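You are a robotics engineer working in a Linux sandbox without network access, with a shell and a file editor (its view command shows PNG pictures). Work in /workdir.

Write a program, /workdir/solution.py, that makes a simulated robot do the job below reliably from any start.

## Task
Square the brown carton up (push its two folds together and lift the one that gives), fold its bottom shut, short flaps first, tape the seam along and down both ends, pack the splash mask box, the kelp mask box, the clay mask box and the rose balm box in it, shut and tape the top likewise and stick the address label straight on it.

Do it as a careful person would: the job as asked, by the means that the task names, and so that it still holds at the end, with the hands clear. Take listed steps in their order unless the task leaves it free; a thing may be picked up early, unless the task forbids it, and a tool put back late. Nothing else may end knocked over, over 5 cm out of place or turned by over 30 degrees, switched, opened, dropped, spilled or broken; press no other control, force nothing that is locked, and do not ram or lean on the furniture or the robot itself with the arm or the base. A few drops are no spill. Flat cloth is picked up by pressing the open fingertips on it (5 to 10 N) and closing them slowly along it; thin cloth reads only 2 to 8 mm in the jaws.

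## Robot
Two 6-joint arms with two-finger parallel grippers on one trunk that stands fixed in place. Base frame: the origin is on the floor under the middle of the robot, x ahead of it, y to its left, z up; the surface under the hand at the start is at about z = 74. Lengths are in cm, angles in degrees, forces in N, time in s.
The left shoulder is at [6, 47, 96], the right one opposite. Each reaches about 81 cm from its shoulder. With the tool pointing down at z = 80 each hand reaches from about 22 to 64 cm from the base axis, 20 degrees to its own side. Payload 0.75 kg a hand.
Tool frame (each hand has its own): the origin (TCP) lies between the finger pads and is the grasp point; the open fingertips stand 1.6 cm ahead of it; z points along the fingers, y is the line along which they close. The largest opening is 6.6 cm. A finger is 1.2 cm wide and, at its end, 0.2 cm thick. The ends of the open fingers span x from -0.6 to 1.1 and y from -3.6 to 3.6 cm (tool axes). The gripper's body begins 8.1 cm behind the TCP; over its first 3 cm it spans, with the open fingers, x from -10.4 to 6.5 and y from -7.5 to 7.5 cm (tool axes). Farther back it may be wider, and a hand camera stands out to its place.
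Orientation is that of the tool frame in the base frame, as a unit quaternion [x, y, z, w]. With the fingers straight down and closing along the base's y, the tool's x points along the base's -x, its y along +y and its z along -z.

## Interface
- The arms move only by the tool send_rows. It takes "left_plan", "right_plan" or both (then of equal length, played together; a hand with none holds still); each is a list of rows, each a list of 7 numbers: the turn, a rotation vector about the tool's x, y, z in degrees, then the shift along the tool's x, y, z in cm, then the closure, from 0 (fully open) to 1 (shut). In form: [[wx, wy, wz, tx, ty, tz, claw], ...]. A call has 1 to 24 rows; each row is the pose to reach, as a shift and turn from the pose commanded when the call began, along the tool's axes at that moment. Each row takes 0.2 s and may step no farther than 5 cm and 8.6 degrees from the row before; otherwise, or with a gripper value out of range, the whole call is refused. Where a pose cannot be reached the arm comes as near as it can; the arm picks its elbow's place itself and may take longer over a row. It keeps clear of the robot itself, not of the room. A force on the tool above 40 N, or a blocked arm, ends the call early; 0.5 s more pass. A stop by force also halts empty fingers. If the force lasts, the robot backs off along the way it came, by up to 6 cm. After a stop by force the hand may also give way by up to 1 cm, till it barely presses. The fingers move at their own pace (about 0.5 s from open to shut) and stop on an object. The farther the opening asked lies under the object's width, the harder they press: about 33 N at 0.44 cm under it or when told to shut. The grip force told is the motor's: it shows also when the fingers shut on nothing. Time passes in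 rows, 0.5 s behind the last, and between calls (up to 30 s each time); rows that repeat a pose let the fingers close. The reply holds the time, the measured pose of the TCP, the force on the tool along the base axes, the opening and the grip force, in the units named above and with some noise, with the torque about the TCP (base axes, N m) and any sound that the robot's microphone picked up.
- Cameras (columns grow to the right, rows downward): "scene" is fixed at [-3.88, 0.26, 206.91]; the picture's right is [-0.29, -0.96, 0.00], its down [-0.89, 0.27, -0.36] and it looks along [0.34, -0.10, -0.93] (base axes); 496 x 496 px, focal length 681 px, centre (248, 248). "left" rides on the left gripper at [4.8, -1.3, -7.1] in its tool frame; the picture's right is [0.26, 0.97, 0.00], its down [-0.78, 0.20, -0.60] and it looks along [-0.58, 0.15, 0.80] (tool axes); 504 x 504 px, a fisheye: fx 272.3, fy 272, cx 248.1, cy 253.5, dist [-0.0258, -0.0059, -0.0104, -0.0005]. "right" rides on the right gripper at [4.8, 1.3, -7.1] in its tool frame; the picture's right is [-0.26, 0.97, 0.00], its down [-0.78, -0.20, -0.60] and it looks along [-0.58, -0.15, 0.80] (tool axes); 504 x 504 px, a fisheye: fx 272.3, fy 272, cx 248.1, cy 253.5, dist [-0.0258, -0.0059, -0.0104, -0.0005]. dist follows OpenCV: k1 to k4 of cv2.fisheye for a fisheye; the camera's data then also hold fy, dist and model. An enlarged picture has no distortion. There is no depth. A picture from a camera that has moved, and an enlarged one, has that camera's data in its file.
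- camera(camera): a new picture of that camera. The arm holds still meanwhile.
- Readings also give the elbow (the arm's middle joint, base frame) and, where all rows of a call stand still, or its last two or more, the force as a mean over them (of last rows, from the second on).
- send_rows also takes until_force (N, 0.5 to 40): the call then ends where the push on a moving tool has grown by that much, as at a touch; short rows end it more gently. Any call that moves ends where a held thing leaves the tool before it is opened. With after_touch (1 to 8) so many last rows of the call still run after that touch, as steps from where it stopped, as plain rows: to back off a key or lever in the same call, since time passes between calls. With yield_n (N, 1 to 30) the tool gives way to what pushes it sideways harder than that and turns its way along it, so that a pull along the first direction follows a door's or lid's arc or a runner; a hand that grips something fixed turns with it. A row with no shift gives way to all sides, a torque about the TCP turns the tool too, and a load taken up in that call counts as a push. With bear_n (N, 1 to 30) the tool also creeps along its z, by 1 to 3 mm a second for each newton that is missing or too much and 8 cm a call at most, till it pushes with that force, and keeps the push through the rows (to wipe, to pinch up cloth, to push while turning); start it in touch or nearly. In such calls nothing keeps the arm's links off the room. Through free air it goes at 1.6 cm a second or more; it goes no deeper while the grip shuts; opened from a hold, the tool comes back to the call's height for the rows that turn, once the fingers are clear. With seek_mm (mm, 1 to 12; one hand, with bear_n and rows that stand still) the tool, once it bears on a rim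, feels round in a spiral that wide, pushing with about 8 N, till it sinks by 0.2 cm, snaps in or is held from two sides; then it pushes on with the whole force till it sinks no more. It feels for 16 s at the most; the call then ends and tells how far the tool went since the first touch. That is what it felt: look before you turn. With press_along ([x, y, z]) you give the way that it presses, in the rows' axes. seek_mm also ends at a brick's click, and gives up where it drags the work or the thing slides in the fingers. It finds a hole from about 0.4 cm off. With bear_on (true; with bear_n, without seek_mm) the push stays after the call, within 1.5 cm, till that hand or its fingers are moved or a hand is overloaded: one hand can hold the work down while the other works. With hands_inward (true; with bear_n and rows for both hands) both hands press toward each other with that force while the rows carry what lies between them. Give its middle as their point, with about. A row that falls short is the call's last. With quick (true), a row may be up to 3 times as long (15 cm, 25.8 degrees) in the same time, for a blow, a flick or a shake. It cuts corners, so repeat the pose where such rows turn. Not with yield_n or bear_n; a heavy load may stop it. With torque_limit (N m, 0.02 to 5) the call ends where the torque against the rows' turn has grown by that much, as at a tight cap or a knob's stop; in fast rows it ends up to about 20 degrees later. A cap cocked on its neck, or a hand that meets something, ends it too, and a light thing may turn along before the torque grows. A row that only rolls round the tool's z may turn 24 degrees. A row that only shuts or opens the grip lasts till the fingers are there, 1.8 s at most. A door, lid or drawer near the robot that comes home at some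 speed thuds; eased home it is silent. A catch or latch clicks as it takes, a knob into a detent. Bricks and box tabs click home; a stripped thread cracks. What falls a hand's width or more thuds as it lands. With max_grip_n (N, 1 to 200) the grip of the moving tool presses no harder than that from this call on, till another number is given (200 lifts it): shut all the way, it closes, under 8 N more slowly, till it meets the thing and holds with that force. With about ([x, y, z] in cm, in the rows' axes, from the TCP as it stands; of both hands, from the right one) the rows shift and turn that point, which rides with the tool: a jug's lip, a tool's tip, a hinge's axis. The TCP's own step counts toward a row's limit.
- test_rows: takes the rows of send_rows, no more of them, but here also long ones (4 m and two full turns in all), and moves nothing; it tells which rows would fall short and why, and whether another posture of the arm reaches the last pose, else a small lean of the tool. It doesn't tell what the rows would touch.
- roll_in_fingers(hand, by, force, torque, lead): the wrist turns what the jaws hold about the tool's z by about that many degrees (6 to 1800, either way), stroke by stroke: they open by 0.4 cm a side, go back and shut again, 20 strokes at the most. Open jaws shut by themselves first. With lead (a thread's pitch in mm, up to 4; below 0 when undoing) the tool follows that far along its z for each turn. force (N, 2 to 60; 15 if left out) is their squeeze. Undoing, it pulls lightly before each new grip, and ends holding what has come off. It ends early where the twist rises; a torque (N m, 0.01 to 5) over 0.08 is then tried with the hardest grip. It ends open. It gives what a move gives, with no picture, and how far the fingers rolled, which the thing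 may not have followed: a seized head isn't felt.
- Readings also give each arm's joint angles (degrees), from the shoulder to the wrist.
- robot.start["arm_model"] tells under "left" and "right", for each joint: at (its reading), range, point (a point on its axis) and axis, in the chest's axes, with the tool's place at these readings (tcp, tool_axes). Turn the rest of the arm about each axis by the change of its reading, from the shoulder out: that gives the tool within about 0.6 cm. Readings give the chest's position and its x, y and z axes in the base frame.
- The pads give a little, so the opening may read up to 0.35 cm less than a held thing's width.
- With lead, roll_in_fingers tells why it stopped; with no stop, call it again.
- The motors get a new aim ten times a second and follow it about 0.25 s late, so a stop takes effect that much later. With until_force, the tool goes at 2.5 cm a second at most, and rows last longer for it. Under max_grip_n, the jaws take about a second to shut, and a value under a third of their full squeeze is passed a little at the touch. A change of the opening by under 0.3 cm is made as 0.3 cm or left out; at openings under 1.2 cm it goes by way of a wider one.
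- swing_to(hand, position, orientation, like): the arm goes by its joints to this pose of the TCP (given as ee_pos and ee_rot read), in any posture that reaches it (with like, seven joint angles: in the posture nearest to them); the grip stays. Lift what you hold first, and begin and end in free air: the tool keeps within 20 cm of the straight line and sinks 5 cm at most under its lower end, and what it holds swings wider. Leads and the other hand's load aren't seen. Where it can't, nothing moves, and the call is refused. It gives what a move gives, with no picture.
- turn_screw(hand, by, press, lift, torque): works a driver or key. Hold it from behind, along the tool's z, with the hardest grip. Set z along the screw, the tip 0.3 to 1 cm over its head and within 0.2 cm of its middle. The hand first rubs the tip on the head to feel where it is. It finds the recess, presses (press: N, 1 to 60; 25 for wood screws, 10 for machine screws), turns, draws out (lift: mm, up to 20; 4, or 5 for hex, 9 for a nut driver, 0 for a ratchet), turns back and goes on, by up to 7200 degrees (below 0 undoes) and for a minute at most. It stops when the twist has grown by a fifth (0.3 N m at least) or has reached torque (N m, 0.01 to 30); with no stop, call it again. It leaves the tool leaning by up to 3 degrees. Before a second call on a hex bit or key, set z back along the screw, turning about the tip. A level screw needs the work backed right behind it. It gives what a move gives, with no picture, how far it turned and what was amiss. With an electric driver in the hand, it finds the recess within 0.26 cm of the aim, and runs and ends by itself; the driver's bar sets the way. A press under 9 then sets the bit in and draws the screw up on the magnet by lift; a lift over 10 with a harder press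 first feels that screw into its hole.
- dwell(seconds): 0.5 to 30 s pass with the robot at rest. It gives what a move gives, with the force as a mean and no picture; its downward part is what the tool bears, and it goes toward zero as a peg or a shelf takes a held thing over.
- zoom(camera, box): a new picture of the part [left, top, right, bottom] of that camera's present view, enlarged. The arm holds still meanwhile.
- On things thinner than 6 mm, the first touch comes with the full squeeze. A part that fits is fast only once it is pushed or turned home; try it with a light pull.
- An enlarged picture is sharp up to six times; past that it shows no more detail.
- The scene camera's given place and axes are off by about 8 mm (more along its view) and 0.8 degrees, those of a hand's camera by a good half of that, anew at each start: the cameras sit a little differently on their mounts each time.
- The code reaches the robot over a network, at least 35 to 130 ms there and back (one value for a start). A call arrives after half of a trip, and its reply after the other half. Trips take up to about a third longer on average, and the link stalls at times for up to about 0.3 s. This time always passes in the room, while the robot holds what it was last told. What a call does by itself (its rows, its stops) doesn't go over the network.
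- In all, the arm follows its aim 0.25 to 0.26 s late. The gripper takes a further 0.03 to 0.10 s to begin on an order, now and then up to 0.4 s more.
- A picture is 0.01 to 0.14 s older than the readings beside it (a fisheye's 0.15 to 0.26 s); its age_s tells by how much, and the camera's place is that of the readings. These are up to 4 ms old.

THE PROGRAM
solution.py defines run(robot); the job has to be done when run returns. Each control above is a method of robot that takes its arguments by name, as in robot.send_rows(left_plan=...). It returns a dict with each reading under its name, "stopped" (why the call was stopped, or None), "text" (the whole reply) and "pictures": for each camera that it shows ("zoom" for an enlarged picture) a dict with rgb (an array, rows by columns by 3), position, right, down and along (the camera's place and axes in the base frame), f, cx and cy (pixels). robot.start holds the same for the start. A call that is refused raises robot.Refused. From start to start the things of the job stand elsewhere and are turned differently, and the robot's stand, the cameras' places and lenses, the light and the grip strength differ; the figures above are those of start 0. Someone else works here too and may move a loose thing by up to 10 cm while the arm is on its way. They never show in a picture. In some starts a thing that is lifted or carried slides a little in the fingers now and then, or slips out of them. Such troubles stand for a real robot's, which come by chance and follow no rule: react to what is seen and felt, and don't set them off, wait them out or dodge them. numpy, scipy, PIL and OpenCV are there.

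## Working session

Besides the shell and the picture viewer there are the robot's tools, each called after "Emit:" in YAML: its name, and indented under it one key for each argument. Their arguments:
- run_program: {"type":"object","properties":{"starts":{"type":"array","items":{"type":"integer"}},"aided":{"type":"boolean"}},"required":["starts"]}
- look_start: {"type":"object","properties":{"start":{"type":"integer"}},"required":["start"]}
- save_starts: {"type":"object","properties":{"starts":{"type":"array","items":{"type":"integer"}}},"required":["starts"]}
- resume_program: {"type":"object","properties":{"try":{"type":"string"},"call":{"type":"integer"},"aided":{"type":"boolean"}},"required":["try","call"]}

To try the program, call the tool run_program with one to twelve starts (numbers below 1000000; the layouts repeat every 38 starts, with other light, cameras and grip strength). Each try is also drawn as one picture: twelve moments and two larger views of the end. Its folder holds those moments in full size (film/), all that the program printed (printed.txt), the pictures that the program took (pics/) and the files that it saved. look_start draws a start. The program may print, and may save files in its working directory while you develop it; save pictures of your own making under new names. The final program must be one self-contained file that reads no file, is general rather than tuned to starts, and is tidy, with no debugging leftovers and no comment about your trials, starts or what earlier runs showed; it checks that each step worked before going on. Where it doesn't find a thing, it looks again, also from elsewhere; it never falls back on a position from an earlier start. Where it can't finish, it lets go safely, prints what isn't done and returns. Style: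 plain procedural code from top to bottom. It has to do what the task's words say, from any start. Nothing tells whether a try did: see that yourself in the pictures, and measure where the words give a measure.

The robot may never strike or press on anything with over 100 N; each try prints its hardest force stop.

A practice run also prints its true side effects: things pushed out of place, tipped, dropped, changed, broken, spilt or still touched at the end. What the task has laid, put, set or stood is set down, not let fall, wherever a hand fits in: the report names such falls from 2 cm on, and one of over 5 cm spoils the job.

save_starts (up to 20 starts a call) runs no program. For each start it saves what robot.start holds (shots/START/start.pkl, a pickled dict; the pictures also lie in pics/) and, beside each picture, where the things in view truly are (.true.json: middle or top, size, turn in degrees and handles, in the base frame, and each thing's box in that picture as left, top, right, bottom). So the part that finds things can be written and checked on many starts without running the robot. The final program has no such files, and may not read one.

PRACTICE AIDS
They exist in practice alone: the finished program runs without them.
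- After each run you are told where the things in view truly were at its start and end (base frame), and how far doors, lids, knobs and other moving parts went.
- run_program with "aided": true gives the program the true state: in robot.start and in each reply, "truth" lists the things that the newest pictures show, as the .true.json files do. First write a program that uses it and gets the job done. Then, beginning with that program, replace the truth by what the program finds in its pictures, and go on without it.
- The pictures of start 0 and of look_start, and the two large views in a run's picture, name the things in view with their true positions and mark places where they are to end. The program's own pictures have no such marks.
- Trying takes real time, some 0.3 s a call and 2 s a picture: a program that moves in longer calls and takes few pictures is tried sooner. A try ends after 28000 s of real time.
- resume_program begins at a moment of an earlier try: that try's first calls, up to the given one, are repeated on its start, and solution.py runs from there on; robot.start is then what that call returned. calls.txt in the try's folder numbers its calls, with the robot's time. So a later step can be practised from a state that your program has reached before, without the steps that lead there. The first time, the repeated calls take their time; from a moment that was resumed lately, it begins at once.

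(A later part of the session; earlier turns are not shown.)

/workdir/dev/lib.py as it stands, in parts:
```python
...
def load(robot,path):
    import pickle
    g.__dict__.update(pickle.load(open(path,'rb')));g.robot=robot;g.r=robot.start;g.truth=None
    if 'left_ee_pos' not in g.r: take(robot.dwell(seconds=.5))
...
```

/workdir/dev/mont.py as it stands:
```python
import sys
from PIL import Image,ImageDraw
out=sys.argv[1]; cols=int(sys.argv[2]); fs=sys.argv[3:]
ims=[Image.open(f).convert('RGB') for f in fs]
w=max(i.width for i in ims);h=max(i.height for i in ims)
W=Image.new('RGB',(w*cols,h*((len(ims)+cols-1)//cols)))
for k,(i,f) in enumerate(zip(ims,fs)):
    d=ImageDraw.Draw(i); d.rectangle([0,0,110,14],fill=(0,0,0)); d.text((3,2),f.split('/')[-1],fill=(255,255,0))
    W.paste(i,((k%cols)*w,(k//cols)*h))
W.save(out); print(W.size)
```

View /workdir/view/a.png

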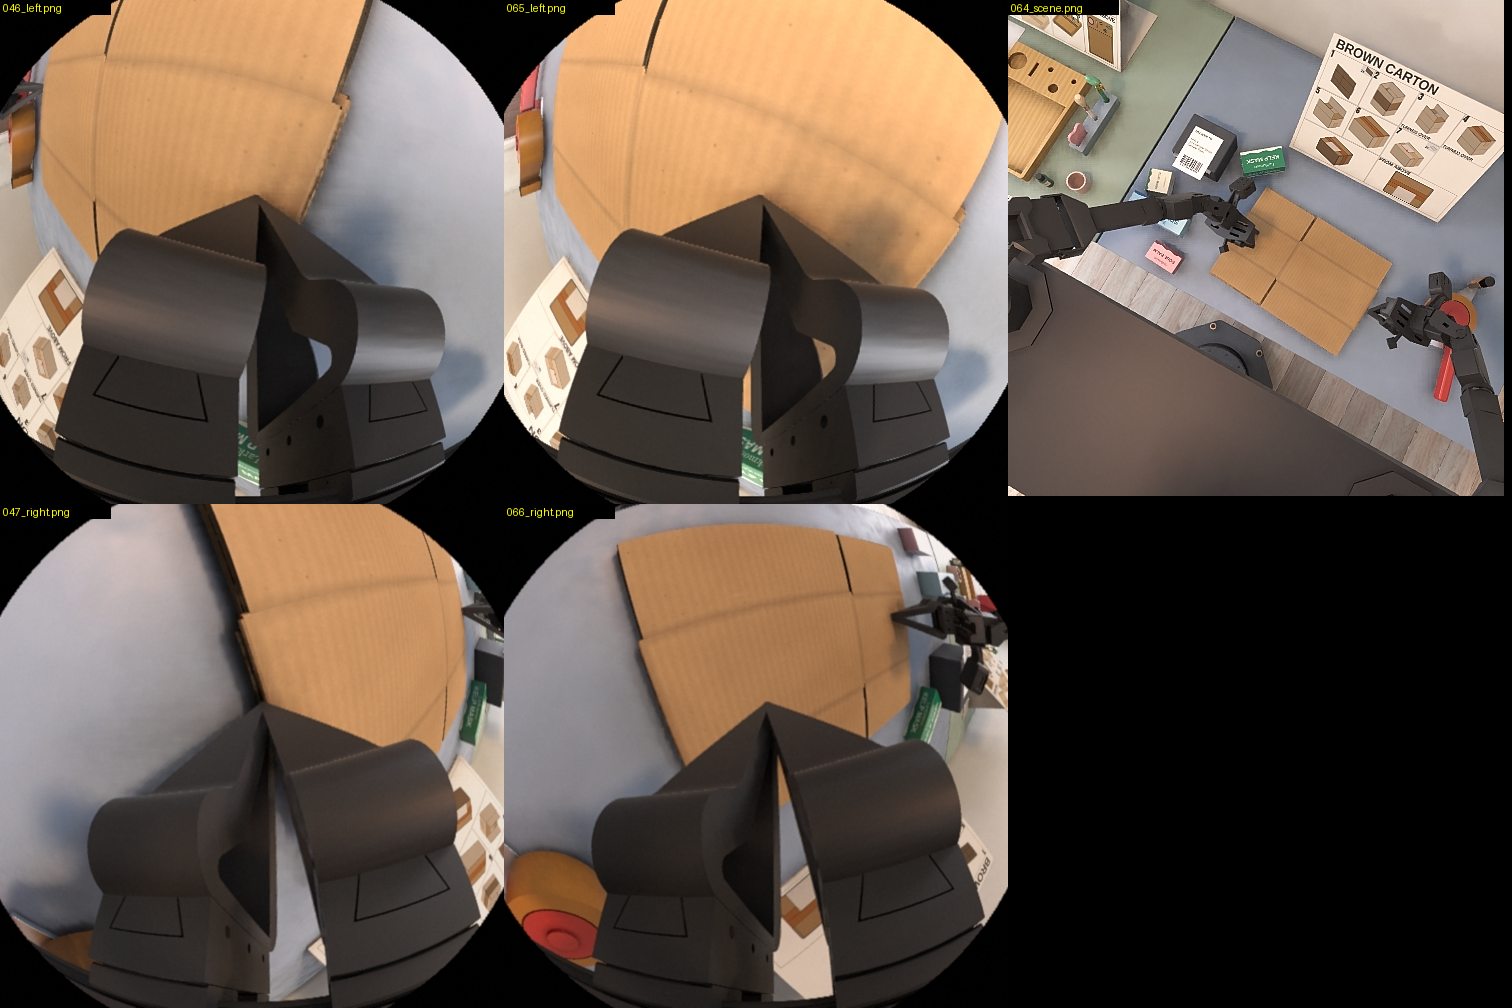

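```bash
cd /workdir; wc dev/lib.py; cat dev/lib.py
```

```text
  276   901 13788 dev/lib.py
import time
import numpy as np
import cv2
from scipy.spatial.transform import Rotation as Rot
np.set_printoptions(precision=2,suppress=True,linewidth=170)
SIDE={'left':1,'right':-1}
LIM=np.array([[-175,175],[-104,70],[2,178],[-175,175],[-105,126],[-175,175]],float)
X,Y,Z=np.eye(3)
def V(*a): return np.array(a,float)
def unit(v): v=np.asarray(v,float); return v/np.linalg.norm(v)
def rot(axis,deg): return Rot.from_rotvec(unit(axis)*np.radians(deg)).as_matrix()
def rv(M): return np.degrees(Rot.from_matrix(M).as_rotvec())
def from_rv(v): return Rot.from_rotvec(np.radians(v)).as_matrix()
def frame(z,y=None,x=None):
    z=unit(z)
    if y is not None:
        y=np.asarray(y,float); y=unit(y-z*(y@z)); return np.c_[np.cross(y,z),y,z]
    x=np.asarray(x,float); x=unit(x-z*(x@z)); return np.c_[x,np.cross(z,x),z]
DOWN=frame(-Z,y=Y)
def down(yaw=0): return rot(Z,yaw)@DOWN
def fk(hand,q):
    s=-SIDE[hand]
    R1=rot(Z,s*q[0]);R2=R1@rot(Y,q[1]);e=V(6,47*SIDE[hand],96)+R2@V(5.95,0,30)
    R3=R2@rot(Y,q[2]);w=e+R3@V(0,0,30)
    T=R3@rot(Z,s*q[3])@rot(Y,q[4])@rot(Z,s*q[5])
    return w+T@V(0,0,20),T,e,w
def ik(hand,p,T):
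    s=-SIDE[hand];w=np.asarray(p)-20*T[:,2]-V(6,47*SIDE[hand],96)
    a=np.hypot(5.95,30);b=30.;d=np.linalg.norm(w)
    if d>a+b or d<3: return []
    off=np.degrees(np.arctan2(5.95,30))
    el=np.degrees(np.arccos((d*d-a*a-b*b)/(2*a*b)))
    q2=np.degrees(np.arctan2(np.hypot(w[0],w[1]),w[2]))-np.degrees(np.arccos((a*a+d*d-b*b)/(2*a*d)))-off
    q3=el+off;q1=s*np.degrees(np.arctan2(w[1],w[0]))
    M=(rot(Z,s*q1)@rot(Y,q2+q3)).T@T
    out=[]
    for f in (1,-1):
        q5=f*np.degrees(np.arccos(np.clip(M[2,2],-1,1)))
        q4=s*np.degrees(np.arctan2(f*M[1,2],f*M[0,2]));q6=s*np.degrees(np.arctan2(f*M[2,1],-f*M[2,0]))
        out.append(V(q1,q2,q3,q4,q5,q6))
    return out
def margin(q): return min((q-LIM[:,0]).min(),(LIM[:,1]-q).min())
class G: pass
g=G()
def take(r):
    g.r=r
    odd={k:v for k,v in r.items() if k not in ('text','pictures','truth','t') and v is not None and not any(w in k for w in ('ee_','force','torque','width','joint','elbow','chest','still press','stops so far','stopped in'))}
    if odd: print('  !',r['t'],str(odd)[:230])
    return r
def pos(h): return np.array(g.r[h+'_ee_pos'],float)
def ori(h): return Rot.from_quat(g.r[h+'_ee_rot']).as_matrix()
def joints(h): return np.delete(np.array(g.r[h+'_joint angles'],float),2)
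def force(h): return np.array(g.r[h+'_contact_force'],float)
def width(h): return g.r[h+'_width']
FRIC=V(.33,.68,.52,.25,.25,.35)
def near_ik(h,p,T,q0):
    s=ik(h,p,T)
    return min(s,key=lambda q:np.abs(q-q0).sum()) if s else None
def init(robot,claw=None):
    g.robot=robot;g.r=robot.start;g.truth=None
    if 'left_ee_pos' not in g.r: take(robot.dwell(seconds=.5))
    g.cmd={h:(pos(h),ori(h)) for h in SIDE};g.des=dict(g.cmd)
    g.lead={h:np.zeros(6) for h in SIDE};g.push={h:np.zeros(3) for h in SIDE}
    g.claw=claw or {h:(0. if width(h)>6.4 else 1.) for h in SIDE}
def status(h,tag=''):
    p,T=g.des[h]
    print(f"{tag} t{g.r['t']} {h[0]} p{pos(h)} e{pos(h)-p} r{rv(ori(h)@T.T).round(1)} F{force(h)} w{width(h)} g{g.r[h+'_finger_force']} q{joints(h).round(0)}",(g.r['stopped'] or '')[:90])
def interp(a,b,n):
    d=rv(b[1]@a[1].T)
    return [(a[0]+(b[0]-a[0])*k/n,from_rv(d*k/n)@a[1]) for k in range(1,n+1)]
def steps(a,b,step,turn):
    return max(1,int(np.ceil(max(np.linalg.norm(b[0]-a[0])/step,np.linalg.norm(rv(b[1]@a[1].T))/turn)-1e-6)))
STIFF=V(1.05,4,3.3,.5,1.2,.3)
def sag(h,q,F):
    if not np.any(F): return 0
    T=fk(h,q)[1];return jac(h,q).T@np.r_[F,np.cross(T[:,2]*.016,F)]/STIFF
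def with_lead(h,path,comp,F):
    q=near_ik(h,*g.des[h],joints(h));q=joints(h) if q is None else q
    lead=g.lead[h];out=[]
    for (p,T),f in zip(path,F):
        qn=near_ik(h,p,T,q)
        if qn is None: print('UNREACHABLE',h,p);out.append(((p,T),lead));continue
        if comp: lead=np.clip(lead+3*(qn-q),-FRIC,FRIC)
        q=qn;out.append((fk(h,q+lead+sag(h,q,f))[:2],lead))
    return out
def send(paths,claws=None,comp=True,push=None,**kw):
    n=max(len(v) for v in paths.values());rows={}
    for h,path in paths.items():
        path=path+[path[-1]]*(n-len(path))
        cl=(claws or {}).get(h,g.claw[h])
        cl=list(cl)+[cl[-1]]*(n-len(cl)) if hasattr(cl,'__len__') else [cl]*n
        F=np.asarray((push or {}).get(h,g.push[h]),float)
        if F.ndim==1: F=[g.push[h]+(F-g.push[h])*(k+1)/n for k in range(n)]
        g.push[h]=F[-1]
        rows[h]=[(d,c,l,k) for d,(c,l),k in zip(path,with_lead(h,path,comp,F),cl)]
    prev={h:(g.des[h],g.cmd[h],g.lead[h],g.claw[h]) for h in paths};full={h:[] for h in paths}
    for i in range(n):
        m=max(steps(prev[h][1],rows[h][i][1],4.9,8.5) for h in paths)
        for h in paths:
            r=rows[h][i]
            full[h]+=[(d,c,r[2],r[3]) for d,c in zip(interp(prev[h][0],r[0],m),interp(prev[h][1],r[1],m))];prev[h]=r
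    n=len(full[h])
    for i in range(0,n,24):
        plans={}
        for h in paths:
            p0,T0=g.cmd[h]
            plans[h+'_plan']=[[*map(float,rv(T0.T@T)),*map(float,T0.T@(p-p0)),float(c)] for _,(p,T),_,c in full[h][i:i+24]]
        take(g.robot.send_rows(**plans,**kw))
        for h in paths:
            part=full[h][i:i+24];start=g.cmd[h]
            g.des[h],g.cmd[h],g.lead[h],g.claw[h]=part[-1]
            if g.r['stopped']:
                fine=[c for a,b in zip([start]+[r[1] for r in part],[r[1] for r in part]) for c in [a]+interp(a,b,10)]
                g.cmd[h]=min(fine,key=lambda c:np.linalg.norm(c[0]-pos(h))+.1*np.linalg.norm(rv(c[1]@ori(h).T)))
                if np.linalg.norm(g.cmd[h][0]-pos(h))>1.5 or 'now the measured' in g.r['stopped']: g.cmd[h]=(pos(h),ori(h))
                g.des[h]=(pos(h),min((r[0] for r in part),key=lambda c:np.linalg.norm(rv(c[1]@ori(h).T)))[1]);g.lead[h]=np.zeros(6)
        if g.r['stopped']:
            for h in SIDE:
                g.push[h]=np.zeros(3)
                if h not in paths and np.linalg.norm(g.cmd[h][0]-pos(h))>1.2: g.cmd[h]=g.des[h]=(pos(h),ori(h))
            return False
        if any(np.any(g.push[h]) for h in paths):
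            import pickle
            for h in paths: pickle.dump((h,g.cmd[h],g.lead[h],pos(h),ori(h),joints(h),force(h),V(*g.r[h+'_torque'])),open('contact.pkl','ab'))
    return True
def route(h,wps,step=4.,turn=7.):
    a=g.des[h];path=[]
    for p,T in wps:
        b=(a[0] if p is None else np.asarray(p,float),a[1] if T is None else T)
        path+=interp(a,b,steps(a,b,step,turn));a=b
    return path
def move(h,p=None,T=None,claw=None,step=4.,turn=7.,hold=0,**kw):
    path=route(h,[(p,T)],step,turn)
    return send({h:path+[path[-1]]*hold},None if claw is None else {h:claw},**kw)
def shift(h,d,**kw): return move(h,g.des[h][0]+np.asarray(d,float),**kw)
def grip(h,c,**kw): return send({h:[g.des[h]]},{h:c},**kw)
def sync(h):
    q=near_ik(h,pos(h),ori(h),joints(h))
    g.cmd[h]=(pos(h),ori(h)) if q is None else fk(h,q+g.lead[h]+sag(h,q,g.push[h]))[:2]
    return q
def settle(*hands,tol=.15,tries=3):
    for _ in range(tries):
        todo={}
        for h in hands:
            p,T=g.des[h]
            if np.linalg.norm(pos(h)-p)<tol and np.linalg.norm(rv(ori(h)@T.T))<.8: continue
            q=near_ik(h,p,T,joints(h));qm=sync(h)
            if q is None or qm is None: continue
            g.lead[h]=np.where(np.abs(q-qm)>.08,FRIC*np.sign(q-qm),g.lead[h]);todo[h]=[g.des[h]]
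        if not todo: return
        send(todo)
def here(h):
    sync(h);g.des[h]=(pos(h),g.des[h][1])
def goto(h,p,T=None,tol=.15,tries=3,**kw):
    ok=move(h,p,T,**kw)
    if ok: settle(h,tol=tol,tries=tries)
    return ok
def swing(h,p,T,like=None):
    kw={} if like is None else {'like':[float(v) for v in np.insert(like,2,0)]}
    take(g.robot.swing_to(hand=h,position=[float(v) for v in p],orientation=[float(v) for v in Rot.from_matrix(T).as_quat()],**kw))
    g.cmd[h]=g.des[h]=(np.asarray(p,float),T);g.lead[h]=np.zeros(6)
def pic(cam):
    r=g.robot.camera(camera=cam);g.truth=r.get('truth')
    return r['pictures'][cam]
def zoom(cam,box):
    r=g.robot.zoom(camera=cam,box=[int(round(v)) for v in box]);g.truth=r.get('truth')
    return r['pictures']['zoom']
def camR(c): return np.c_[c['right'],c['down'],c['along']]
def project(c,P):
    q=(np.asarray(P,float)-c['position'])@camR(c)
    if c.get('model')=='fisheye':
        r=np.hypot(q[...,0],q[...,1])+1e-9;t=np.arctan2(r,q[...,2]);k=c['dist']
        s=t*(1+k[0]*t**2+k[1]*t**4+k[2]*t**6+k[3]*t**8)/r
        return np.stack([c['cx']+c['f']*s*q[...,0],c['cy']+c['fy']*s*q[...,1]],-1)
    return np.stack([c['cx']+c['f']*q[...,0]/q[...,2],c['cy']+c.get('fy',c['f'])*q[...,1]/q[...,2]],-1)
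def rays(c,uv):
    uv=np.asarray(uv,float);x=(uv[...,0]-c['cx'])/c['f'];y=(uv[...,1]-c['cy'])/c.get('fy',c['f'])
    if c.get('model')=='fisheye':
        d=np.hypot(x,y)+1e-9;t=d.copy();k=c['dist']
        for _ in range(12): t=np.minimum(d/(1+k[0]*t**2+k[1]*t**4+k[2]*t**6+k[3]*t**8),1.4)
        q=np.stack([x/d*np.sin(t),y/d*np.sin(t),np.cos(t)],-1)
    else:
        q=np.stack([x,y,np.ones_like(x)],-1);q/=np.linalg.norm(q,axis=-1,keepdims=True)
    return q@camR(c).T
def onplane(c,uv,z):
    d=rays(c,uv);return c['position']+d*((z-c['position'][2])/d[...,2])[...,None]
def zoom_at(c,cam,P,half):
    u=project(c,P);s=half*c['f']/np.linalg.norm(np.asarray(P)-c['position']);n=c['rgb'].shape[0]
    s=min(s,n/2-1);u=np.clip(u,s,n-s)
    return zoom(cam,[u[0]-s,u[1]-s,u[0]+s,u[1]+s])
def things(tr=None):
    tr=tr or g.truth or g.r.get('truth') or []
    return {t['name']:t for t in tr}
def cam_pose(h,eye,target,up):
    """tool pose that puts the hand camera at eye looking at target"""
    s=SIDE[h];C=np.c_[unit([.26*s,.97,0]),unit([-.78,.2*s,-.6]),unit([-.58,.15*s,.8])]
    a=unit(np.asarray(target,float)-eye);d=unit(-np.asarray(up,float)+a*(a@up))
    U,_,Vt=np.linalg.svd(np.c_[np.cross(d,a),d,a]@C.T);T=U@Vt
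    return np.asarray(eye)-T@V(4.8,-1.3*s,-7.1),T
def both(wl,wr,step=4.,turn=7.,claws=None,hold=0,**kw):
    a={h:g.des[h] for h in SIDE};paths={h:[] for h in SIDE}
    for l,r in zip(wl,wr):
        b={h:(a[h][0] if w[0] is None else np.asarray(w[0],float),a[h][1] if w[1] is None else w[1]) for h,w in (('left',l),('right',r))}
        n=max(steps(a[h],b[h],step,turn) for h in SIDE)
        for h in SIDE: paths[h]+=interp(a[h],b[h],n)
        a=b
    for h in SIDE: paths[h]+=[paths[h][-1]]*hold
    return send(paths,claws,**kw)
def tell(tag='',cam='scene'):
    c=pic(cam);t=things();o=[]
    for n,v in t.items():
        if n=='brown carton': o.append(f"C{v['centre']}y{v['yaw']}t{v['tilt']}")
        elif 'now' in v: o.append(''.join(w[0] for w in n.split()[2:])+f"={v['now']:.1f}")
        elif n=='red tape gun': o.append(f"G{v['centre']}y{v['yaw']}t{v['tilt']}")
    print(tag,g.r['t'],' '.join(sorted(o)).replace(', ',','))
    return c
def save(name='state'):
    import pickle
    pickle.dump({k:v for k,v in g.__dict__.items() if k not in ('robot','r','truth')},open(name+'.pkl','wb'))
def load(robot,path):
    import pickle
    g.__dict__.update(pickle.load(open(path,'rb')));g.robot=robot;g.r=robot.start;g.truth=None
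    if 'left_ee_pos' not in g.r: take(robot.dwell(seconds=.5))
def jpath(h,q0,q1,step=4.,turn=8.):
    n=2
    while True:
        path=[fk(h,q0+(q1-q0)*k/n)[:2] for k in range(n+1)]
        if all(steps(a,b,step,turn)==1 for a,b in zip(path,path[1:])): return path[1:]
        n+=1
def azel(az,pitch): return V(np.cos(np.radians(az))*np.cos(np.radians(pitch)),np.sin(np.radians(az))*np.cos(np.radians(pitch)),-np.sin(np.radians(pitch)))
def best(h,p,Ts):
    """of several equivalent orientations the one nearest in joint space"""
    o=[(np.abs(q-joints(h)).sum()+(1e4 if margin(q)<3 else 0)+(300 if abs(q[4])<15 else 0),i,q) for i,T in enumerate(Ts) for q in ik(h,p,T)]
    _,i,q=min(o,key=lambda a:a[0]);return Ts[i],q
FLIP=rot(Z,180)
def jmove(h,p,T,claw=None):
    q=best(h,p,[T])[1];q0=near_ik(h,*g.des[h],joints(h))
    if q[4]*q0[4]>0 and min(abs(q[4]),abs(q0[4]))>12: send({h:jpath(h,q0,q)},None if claw is None else {h:claw})
    else:
        if claw is not None: grip(h,claw)
        swing(h,p,T,q)
def touch(h,d,f=6,step=.4):
    ok=shift(h,d,step=step,until_force=f);return not ok
def test(h,poses):
    p0,T0=g.cmd[h]
    return g.robot.test_rows(**{h+'_plan':[[*map(float,rv(T0.T@T)),*map(float,T0.T@(p-p0)),0.] for p,T in poses]})
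def carton0(s):
    import json,glob
    for f in glob.glob(f'/workdir/shots/{s}/pics/000_*.true.json'):
        for t in json.load(open(f))['things']:
            if t['name']=='brown carton': return V(*t['centre'][:2],74),t['yaw']
def cframe(c,yaw):
    u=azel(yaw,0);v=np.cross(Z,u)
    return lambda a,b,h=0:c+a*u+b*v+h*Z
def bear(h,d,f,path=None,n=4,**kw):
    T=g.cmd[h][1]
    ok=send({h:path or [g.des[h]]*n},bear_n=f,press_along=[float(v) for v in T.T@unit(d)],**kw)
    return ok
PARK={'left':(V(30,28,104),down(0)),'right':(V(30,-34,104),down(0))}
def park():
    both([(V(*pos('left')[:2],max(104,pos('left')[2])),None),PARK['left']],[(V(*pos('right')[:2],max(104,pos('right')[2])),None),PARK['right']])
def jac(h,q):
    p,T=fk(h,q)[:2];J=np.zeros((6,6))
    for i in range(6):
        d=q.copy();d[i]+=.01;p2,T2=fk(h,d)[:2]
        J[:3,i]=(p2-p)/100/np.radians(.01);J[3:,i]=rv(T2@T.T)/.01
    return J
def thing0(s,name):
    import json,glob
    for f in glob.glob(f'/workdir/shots/{s}/pics/000_*.true.json'):
        for t in json.load(open(f))['things']:
            if t['name']==name: return t
def carry(h,c,yaw,c2,yaw2,z=76.6):
    T=best(h,V(*c[:2],z),[down(yaw),down(yaw+180)])[0]
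    move(h,V(*c[:2],90),T,claw=0);goto(h,V(*c[:2],82));move(h,V(*c[:2],z));grip(h,1);move(h,V(*c[:2],86))
    move(h,V(*c2[:2],86),rot(Z,yaw2-yaw)@T);move(h,V(*c2[:2],z+.1),step=2);grip(h,0);move(h,V(*c2[:2],90))
```

```bash
cd /workdir; cat dev/mk.sh; cat dev/last.sh; ls runs | tail -8; diff <(cat dev/lib.py) solution.py | head -120
```

```text
#!/bin/bash
# usage: mk.sh < experiment
cd /workdir; cat dev/lib.py - > solution.py; python3 -m py_compile solution.py
#!/bin/bash
# montage of the last N pictures of the newest run
cd /workdir; r=${3:-$(ls -d runs/* | sort | tail -1)}
ls $r/pics/*.png | tail -n $1 | xargs python3 dev/mont.py view/a.png ${2:-3}; echo $r; tail -1 $r/calls.txt
026_start24
027_start24
028_start24
029_start24
030_start24
031_start24
032_start24
033_start24
276a277,301
> def run(robot):
>     load(robot,'/workdir/runs/032_start24/state.pkl')
>     c,yaw=carton0(24);P=cframe(c,yaw)
>     both([(pos('left')+12*Z,None)],[(pos('right')+12*Z,None)],claws={'left':1,'right':1})
>     TL=frame(azel(-90,52),x=-X);TR=frame(azel(90,56),x=-X)
>     oL=TL@V(.25,0,1.6);oR=TR@V(.25,0,1.6)
>     pl=P(-12.5,0);pr=P(27.4,-3)
>     jmove('left',pl-oL+V(0,0,10),TL);jmove('right',pr-oR+V(0,0,10),TR)
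>     both([(pl-oL+V(0,0,1),None)],[(pr-oR+V(0,0,1),None)]);settle('left','right')
>     both([(pl-oL,None)],[(pr-oR,None)],step=.3,push={'left':-7*Z,'right':-7*Z},hold=2)
>     z0={}
>     for h,o in (('left',oL),('right',oR)):
>         status(h,'touch');z0[h]=pos(h)[2];print(z0[h]+o[2])
>     both([(pl-oL+V(0,0,1.5),None)],[(pr-oR+V(0,0,1.5),None)],step=.5,push={'left':0*Z,'right':0*Z})
>     g.z0=z0;g.k=dict(pl=pl-oL,pr=pr-oR,TL=TL,TR=TR,oL=oL,oR=oR)
>     save();tell()
>     L=V(*(P(-11,0)-oL)[:2],z0['left']+.2);R=V(*(P(25.9,-3)-oR)[:2],z0['right']+.65)
>     both([(L+Y,None)],[(R-Y,None)],step=.6);settle('left','right',tol=.08)
>     both([(L,None)],[(R,None)],step=.5,push={'left':-4*Y,'right':4*Y});status('left');status('right');pic('left');pic('right')
>     for f in (12,24):
>         both([(L,None)],[(R,None)],hold=4,push={'left':-f*Y,'right':f*Y});status('left');status('right');tell()
>     for a,f in ((4,24),(7,22),(12,14),(20,8),(30,6),(45,4)):
>         r=np.radians(a)
>         both([(L,None)],[(R+V(0,14.9*(1-np.cos(r)),14.9*(np.sin(r)-.035)),None)],step=.5,hold=1,push={'left':-f*Y,'right':f*Y});status('left');status('right');tell()
>     pic('left');pic('right');save('s45')
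```

View /workdir/start0/pics/000_scene.png

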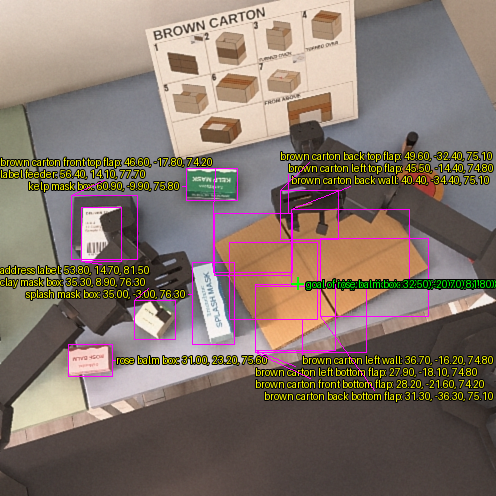

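```bash
cd /workdir; ls runs/029_start24 runs/029_start24/pics; cat runs/029_start24/printed.txt | cut -c1-330; python3 -c "
import json,glob
for t in json.load(open('shots/24/pics/000_scene.true.json'))['things']: print(t)
"
```

```text
runs/029_start24:
calls.txt
film
film.png
pics
printed.txt
solution.py
state.pkl

runs/029_start24/pics:
000_left.json
000_left.png
000_right.json
000_right.png
000_scene.json
000_scene.png
021_left.json
021_left.png
022_right.json
022_right.png
025_scene.json
025_scene.png
027_scene.json
027_scene.png
029_scene.json
029_scene.png
031_scene.json
031_scene.png
033_scene.json
033_scene.png
035_scene.json
035_scene.png
037_scene.json
037_scene.png
038_left.json
038_left.png
039_right.json
039_right.png
touch t15.7 l p[45.83  9.   76.3 ] e[ 0.63 -0.35 -0.61] r[-1.3 -1.6 -0.4] F[-6.   5.6  8.4] w6.59 g0.1 q[ 37.  45.  83.  31.  40. -76.] 
74.39091696038845
touch t18.9 r p[ 45.26 -30.65  75.56] e[ 0.06 -0.   -1.38] r[ 0.5 -1.   0.4] F[-9.7 -4.2 15.2] w6.44 g0.0 q[   9.   35.  109.   49.   41. -121.] 
73.6243593539449
 t25.1 l p[45.45  9.18 76.14] e[ 0.25  1.53 -0.21] r[1.6 1.3 0.3] F[-9.3 20.9 23.7] w6.59 g0.0 q[ 37.  46.  80.  27.  44. -70.] 
 t25.1 r p[ 45.74 -29.94  75.65] e[ 0.54 -0.79 -0.31] r[-0.5 -0.6 -0.3] F[-2.  -8.3  4.9] w6.59 g0.0 q[  10.   35.  108.   48.   41. -117.] 
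 t27.9 l p[45.46  9.16 76.13] e[ 0.26  1.51 -0.22] r[1.5 1.2 0.3] F[-4.  15.4 21.4] w6.59 g0.2 q[ 37.  46.  80.  27.  44. -71.] 
 t27.9 r p[ 45.77 -29.95  75.65] e[ 0.57 -0.8  -0.31] r[-0.5 -0.6 -0.3] F[-1.7 -6.8  1.5] w6.59 g0.0 q[  10.   35.  108.   48.   41. -117.] 
 27.9 C[47.1,-2.8,74.2]y-90.0t0 G[48.6,-44.4,76.9]y10.0t0 bw=178.0 fbf=0.0 lbf=0.0 ltf=0.0 lw=2.0 rbf=-0.0 rtf=-0.0 rw=2.0
  ! 29.5 {'stopped': 'stopped in row 5 (left hand): the force on the tool passed its limit at 41 N (the readings are from after the stop); the commanded pose is now the measured one', 'stops so far': '1, the hardest at 41 N', 'stopped in row 5 (left hand)': 'the force on the tool passed its limit at 41 N (the readings are from a
 t29.5 l p[45.84  9.1  76.14] e[0. 0. 0.] r[1.9 1.3 0.4] F[-0.8  1.6  4.7] w6.55 g0.0 q[ 37.  47.  79.  26.  45. -70.] stopped in row 5 (left hand): the force on the tool passed its limit at 41 N (the readings
 t29.5 r p[ 45.99 -30.1   75.66] e[0. 0. 0.] r[-0.6 -0.7 -1. ] F[ 0.1 -0.8  0.1] w6.59 g0.0 q[  10.   35.  108.   47.   41. -117.] stopped in row 5 (left hand): the force on the tool passed its limit at 41 N (the readings
 29.5 C[47.3,-2.9,74.2]y-91.0t0 G[48.6,-44.4,76.9]y10.0t0 bw=178.0 fbf=0.1 lbf=0.0 ltf=0.0 lw=2.0 rbf=-0.0 rtf=-0.0 rw=2.0
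  ! 32.1 {'stops so far': '1, the hardest at 41 N'}
 t32.1 l p[48.13  8.55 76.12] e[ 2.29 -0.55 -0.02] r[4.  1.2 1.8] F[-12.7  30.7  19.8] w6.59 g0.2 q[ 37.  51.  70.  22.  49. -64.] 
 t32.1 r p[ 47.7  -30.78  75.73] e[ 1.71 -0.68  0.07] r[-2.1 -1.6 -3.3] F[ -5.7 -23.9  12. ] w6.59 g0.1 q[  10.   36.  105.   45.   40. -113.] 
 32.1 C[48.8,-3.8,74.2]y-95.0t0 G[48.6,-44.4,76.9]y10.0t0 btf=0.0 bw=178.0 lbf=0.0 ltf=0.0 lw=2.0 rbf=0.0 rtf=-0.0 rw=2.0
  ! 33.5 {'stopped': 'stopped in row 4 (left hand): the force on the tool passed its limit at 40 N (the readings are from after the stop); the commanded pose is now the measured one', 'stops so far': '2, the hardest at 41 N', 'stopped in row 4 (left hand)': 'the force on the tool passed its limit at 40 N (the readings are from a
 t33.5 l p[48.66  8.42 76.12] e[0. 0. 0.] r[4.1 1.1 2.2] F[0.9 0.6 2.2] w6.59 g0.1 q[ 37.  52.  68.  21.  50. -63.] stopped in row 4 (left hand): the force on the tool passed its limit at 40 N (the readings
 t33.5 r p[ 47.89 -31.09  75.77] e[0. 0. 0.] r[-2.7 -1.2 -4.1] F[ 1.6 -2.3  3.6] w6.59 g0.0 q[  10.   36.  105.   44.   40. -111.] stopped in row 4 (left hand): the force on the tool passed its limit at 40 N (the readings
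 33.5 C[49.2,-4.0,74.2]y-96.0t0 G[48.6,-44.4,76.9]y10.0t0 btf=0.0 bw=178.0 lbf=0.0 ltf=0.0 lw=2.0 rbf=0.0 rtf=-0.0 rw=2.0
  ! 35.1 {'stops so far': '2, the hardest at 41 N'}
 t35.1 l p[49.61  8.22 76.11] e[ 0.95 -0.2  -0.01] r[5.2 1.2 2.8] F[-6.7 14.4  5.5] w6.59 g0.0 q[ 37.  54.  64.  19.  53. -61.] 
 t35.1 r p[ 47.83 -31.2   75.77] e[-0.06 -0.11 -0.8 ] r[-3.8 -0.3 -5.6] F[ -1.2 -11.1  -1.2] w6.59 g0.0 q[  10.   36.  105.   42.   40. -108.] 
 35.1 C[50.6,-4.1,74.2]y-94.0t0 G[48.6,-44.4,76.9]y10.0t0 bw=178.0 fbf=0.1 lbf=0.0 ltf=0.0 lw=2.0 rbf=0.0 rtf=-0.0 rw=2.0
  ! 36.6 {'stops so far': '2, the hardest at 41 N'}
 t36.6 l p[51.18  7.96 76.15] e[ 2.52 -0.46  0.03] r[6.3 0.9 4. ] F[-7.8 21.9  8. ] w6.59 g0.1 q[ 36.  57.  57.  17.  56. -58.] 
 t36.6 r p[ 48.53 -31.41  76.07] e[ 0.64 -0.32 -1.3 ] r[-5.  -0.4 -7.2] F[ -1.9 -21.   -0.3] w6.59 g0.0 q[  10.   36.  104.   40.   39. -104.] 
 36.6 C[51.9,-4.5,74.2]y-95.0t0 G[48.6,-44.4,76.9]y10.0t0 bw=177.3 fbf=0.1 lbf=0.0 ltf=0.0 lw=2.7 rbf=0.0 rtf=-0.0 rw=2.7
  ! 38.4 {'stopped': 'stopped in row 4 (right hand): the arm was blocked (hand on something outside); the commanded pose is now the measured one', 'stops so far': '3, the hardest at 41 N', 'stopped in row 4 (right hand)': 'the arm was blocked (hand on something outside); the commanded pose is now the measured one'}
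 t38.4 l p[52.32  7.91 76.12] e[0. 0. 0.] r[7.  0.8 5.1] F[-0.6  0.2  1.6] w6.59 g0.0 q[ 36.  59.  52.  15.  58. -56.] stopped in row 4 (right hand): the arm was blocked (hand on something outside); the comman
 t38.4 r p[ 49.18 -31.6   76.51] e[0. 0. 0.] r[-5.8 -0.7 -8.2] F[-1.1 -2.2 -0.3] w6.59 g0.0 q[  10.   35.  103.   37.   39. -101.] stopped in row 4 (right hand): the arm was blocked (hand on something outside); the comman
 38.4 C[53.0,-4.7,74.2]y-96.0t0 G[48.6,-44.4,76.9]y10.0t0 bw=175.9 fbf=0.1 lbf=0.0 ltf=0.0 lw=4.1 rbf=0.0 rtf=-0.0 rw=4.1
{'name': 'brown carton', 'centre': [46.2, -3.3, 74.2], 'size': [22.0, 11.1, 0.4], 'yaw': -90.0, 'tilt': 0, 'foot_top_z': [74.0, 74.3]}
{'name': 'splash mask box', 'centre': [47.6, 17.2, 76.3], 'size': [15.0, 4.7, 4.7], 'yaw': 78.0, 'tilt': 0, 'foot_top_z': [74.0, 78.7], 'box': [179, 186, 239, 242]}
{'name': 'brown carton inside', 'top': [41.2, -3.3, 81.8], 'size': [20.8, 13.8], 'yaw': -90.0}
{'name': 'kelp mask box', 'centre': [65.0, 14.0, 75.8], 'size': [10.5, 5.5, 3.6], 'yaw': 129.0, 'tilt': 0, 'foot_top_z': [74.0, 77.6], 'box': [232, 146, 277, 178]}
{'name': 'clay mask box', 'centre': [46.6, 33.3, 76.3], 'size': [5.6, 5.6, 4.6], 'yaw': -170.0, 'tilt': 0, 'foot_top_z': [74.0, 78.6], 'box': [140, 171, 167, 204]}
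{'name': 'rose balm box', 'centre': [32.3, 23.3, 75.6], 'size': [7.8, 4.8, 3.2], 'yaw': 86.0, 'tilt': 0, 'foot_top_z': [74.0, 77.2], 'box': [137, 240, 177, 275]}
{'name': 'address label', 'centre': [57.7, 27.8, 81.5], 'size': [7.6, 11.4, 0.0], 'yaw': -90.0, 'tilt': 0, 'foot_top_z': [81.4, 81.6], 'box': [164, 126, 215, 180]}
{'name': 'brown carton front bottom flap', 'centre': [36.8, -3.3, 74.2], 'handles': [[33.8, 0.3, 74.2]], 'moves': 'turns', 'axis': [0.0, 1.0, 0.0], 'pivot': [40.6, -3.3, 74.2], 'now': 0.0, 'shut_open': [90.0, 0.0], 'box': [216, 285, 268, 315]}
{'name': 'brown carton back bottom flap', 'centre': [36.8, -18.2, 75.1], 'handles': [[33.8, -21.8, 75.1]], 'moves': 'turns', 'axis': [0.0, -1.0, 0.0], 'pivot': [40.6, -18.2, 75.1], 'now': 0.0, 'shut_open': [90.0, 0.0], 'box': [334, 315, 364, 360]}
{'name': 'brown carton left bottom flap', 'centre': [37.2, 0.3, 74.8], 'handles': [[34.2, -2.1, 74.9]], 'moves': 'turns', 'axis': [0.0, -1.0, 0.03], 'pivot': [41.0, 0.3, 74.8], 'now': 0.0, 'shut_open': [90.0, 0.0], 'box': [217, 258, 278, 304]}
{'name': 'brown carton back wall', 'centre': [46.2, -18.2, 75.1], 'moves': 'turns', 'axis': [-1.0, 0.0, 0.0], 'pivot': [46.2, -29.2, 74.9], 'now': 178.0, 'shut_open': [90.0, 0.0], 'box': [287, 247, 386, 332]}
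{'name': 'brown carton left wall', 'centre': [46.2, 0.3, 74.8], 'moves': 'turns', 'axis': [-1.0, 0.0, 0.0], 'pivot': [46.2, -7.2, 74.9], 'now': 2.0, 'shut_open': [90.0, 0.0], 'box': [230, 221, 304, 282]}
{'name': 'label feeder', 'centre': [60.3, 27.7, 77.7], 'size': [12.0, 11.8, 7.5], 'yaw': -90.0, 'tilt': 0, 'foot_top_z': [74.0, 81.5], 'box': [164, 114, 230, 182]}
{'name': 'small pink bowl', 'centre': [38.2, 51.7, 75.8], 'size': [4.8, 4.8, 3.6], 'yaw': -90.0, 'tilt': 0, 'foot_top_z': [74.0, 77.6], 'box': [66, 180, 83, 194]}
{'name': 'brown carton front top flap', 'centre': [55.6, -3.3, 74.2], 'handles': [[58.6, -3.3, 74.2]], 'moves': 'turns', 'axis': [0.0, -1.0, 0.0], 'pivot': [51.8, -3.3, 74.2], 'now': 0.0, 'shut_open': [90.0, 0.0], 'box': [266, 195, 320, 247]}
{'name': 'brown carton left top flap', 'centre': [55.2, 0.3, 74.8], 'handles': [[58.2, 0.3, 74.8]], 'moves': 'turns', 'axis': [0.0, 1.0, -0.03], 'pivot': [51.4, 0.3, 74.8], 'now': 0.0, 'shut_open': [90.0, 0.0], 'box': [252, 196, 317, 248]}
```

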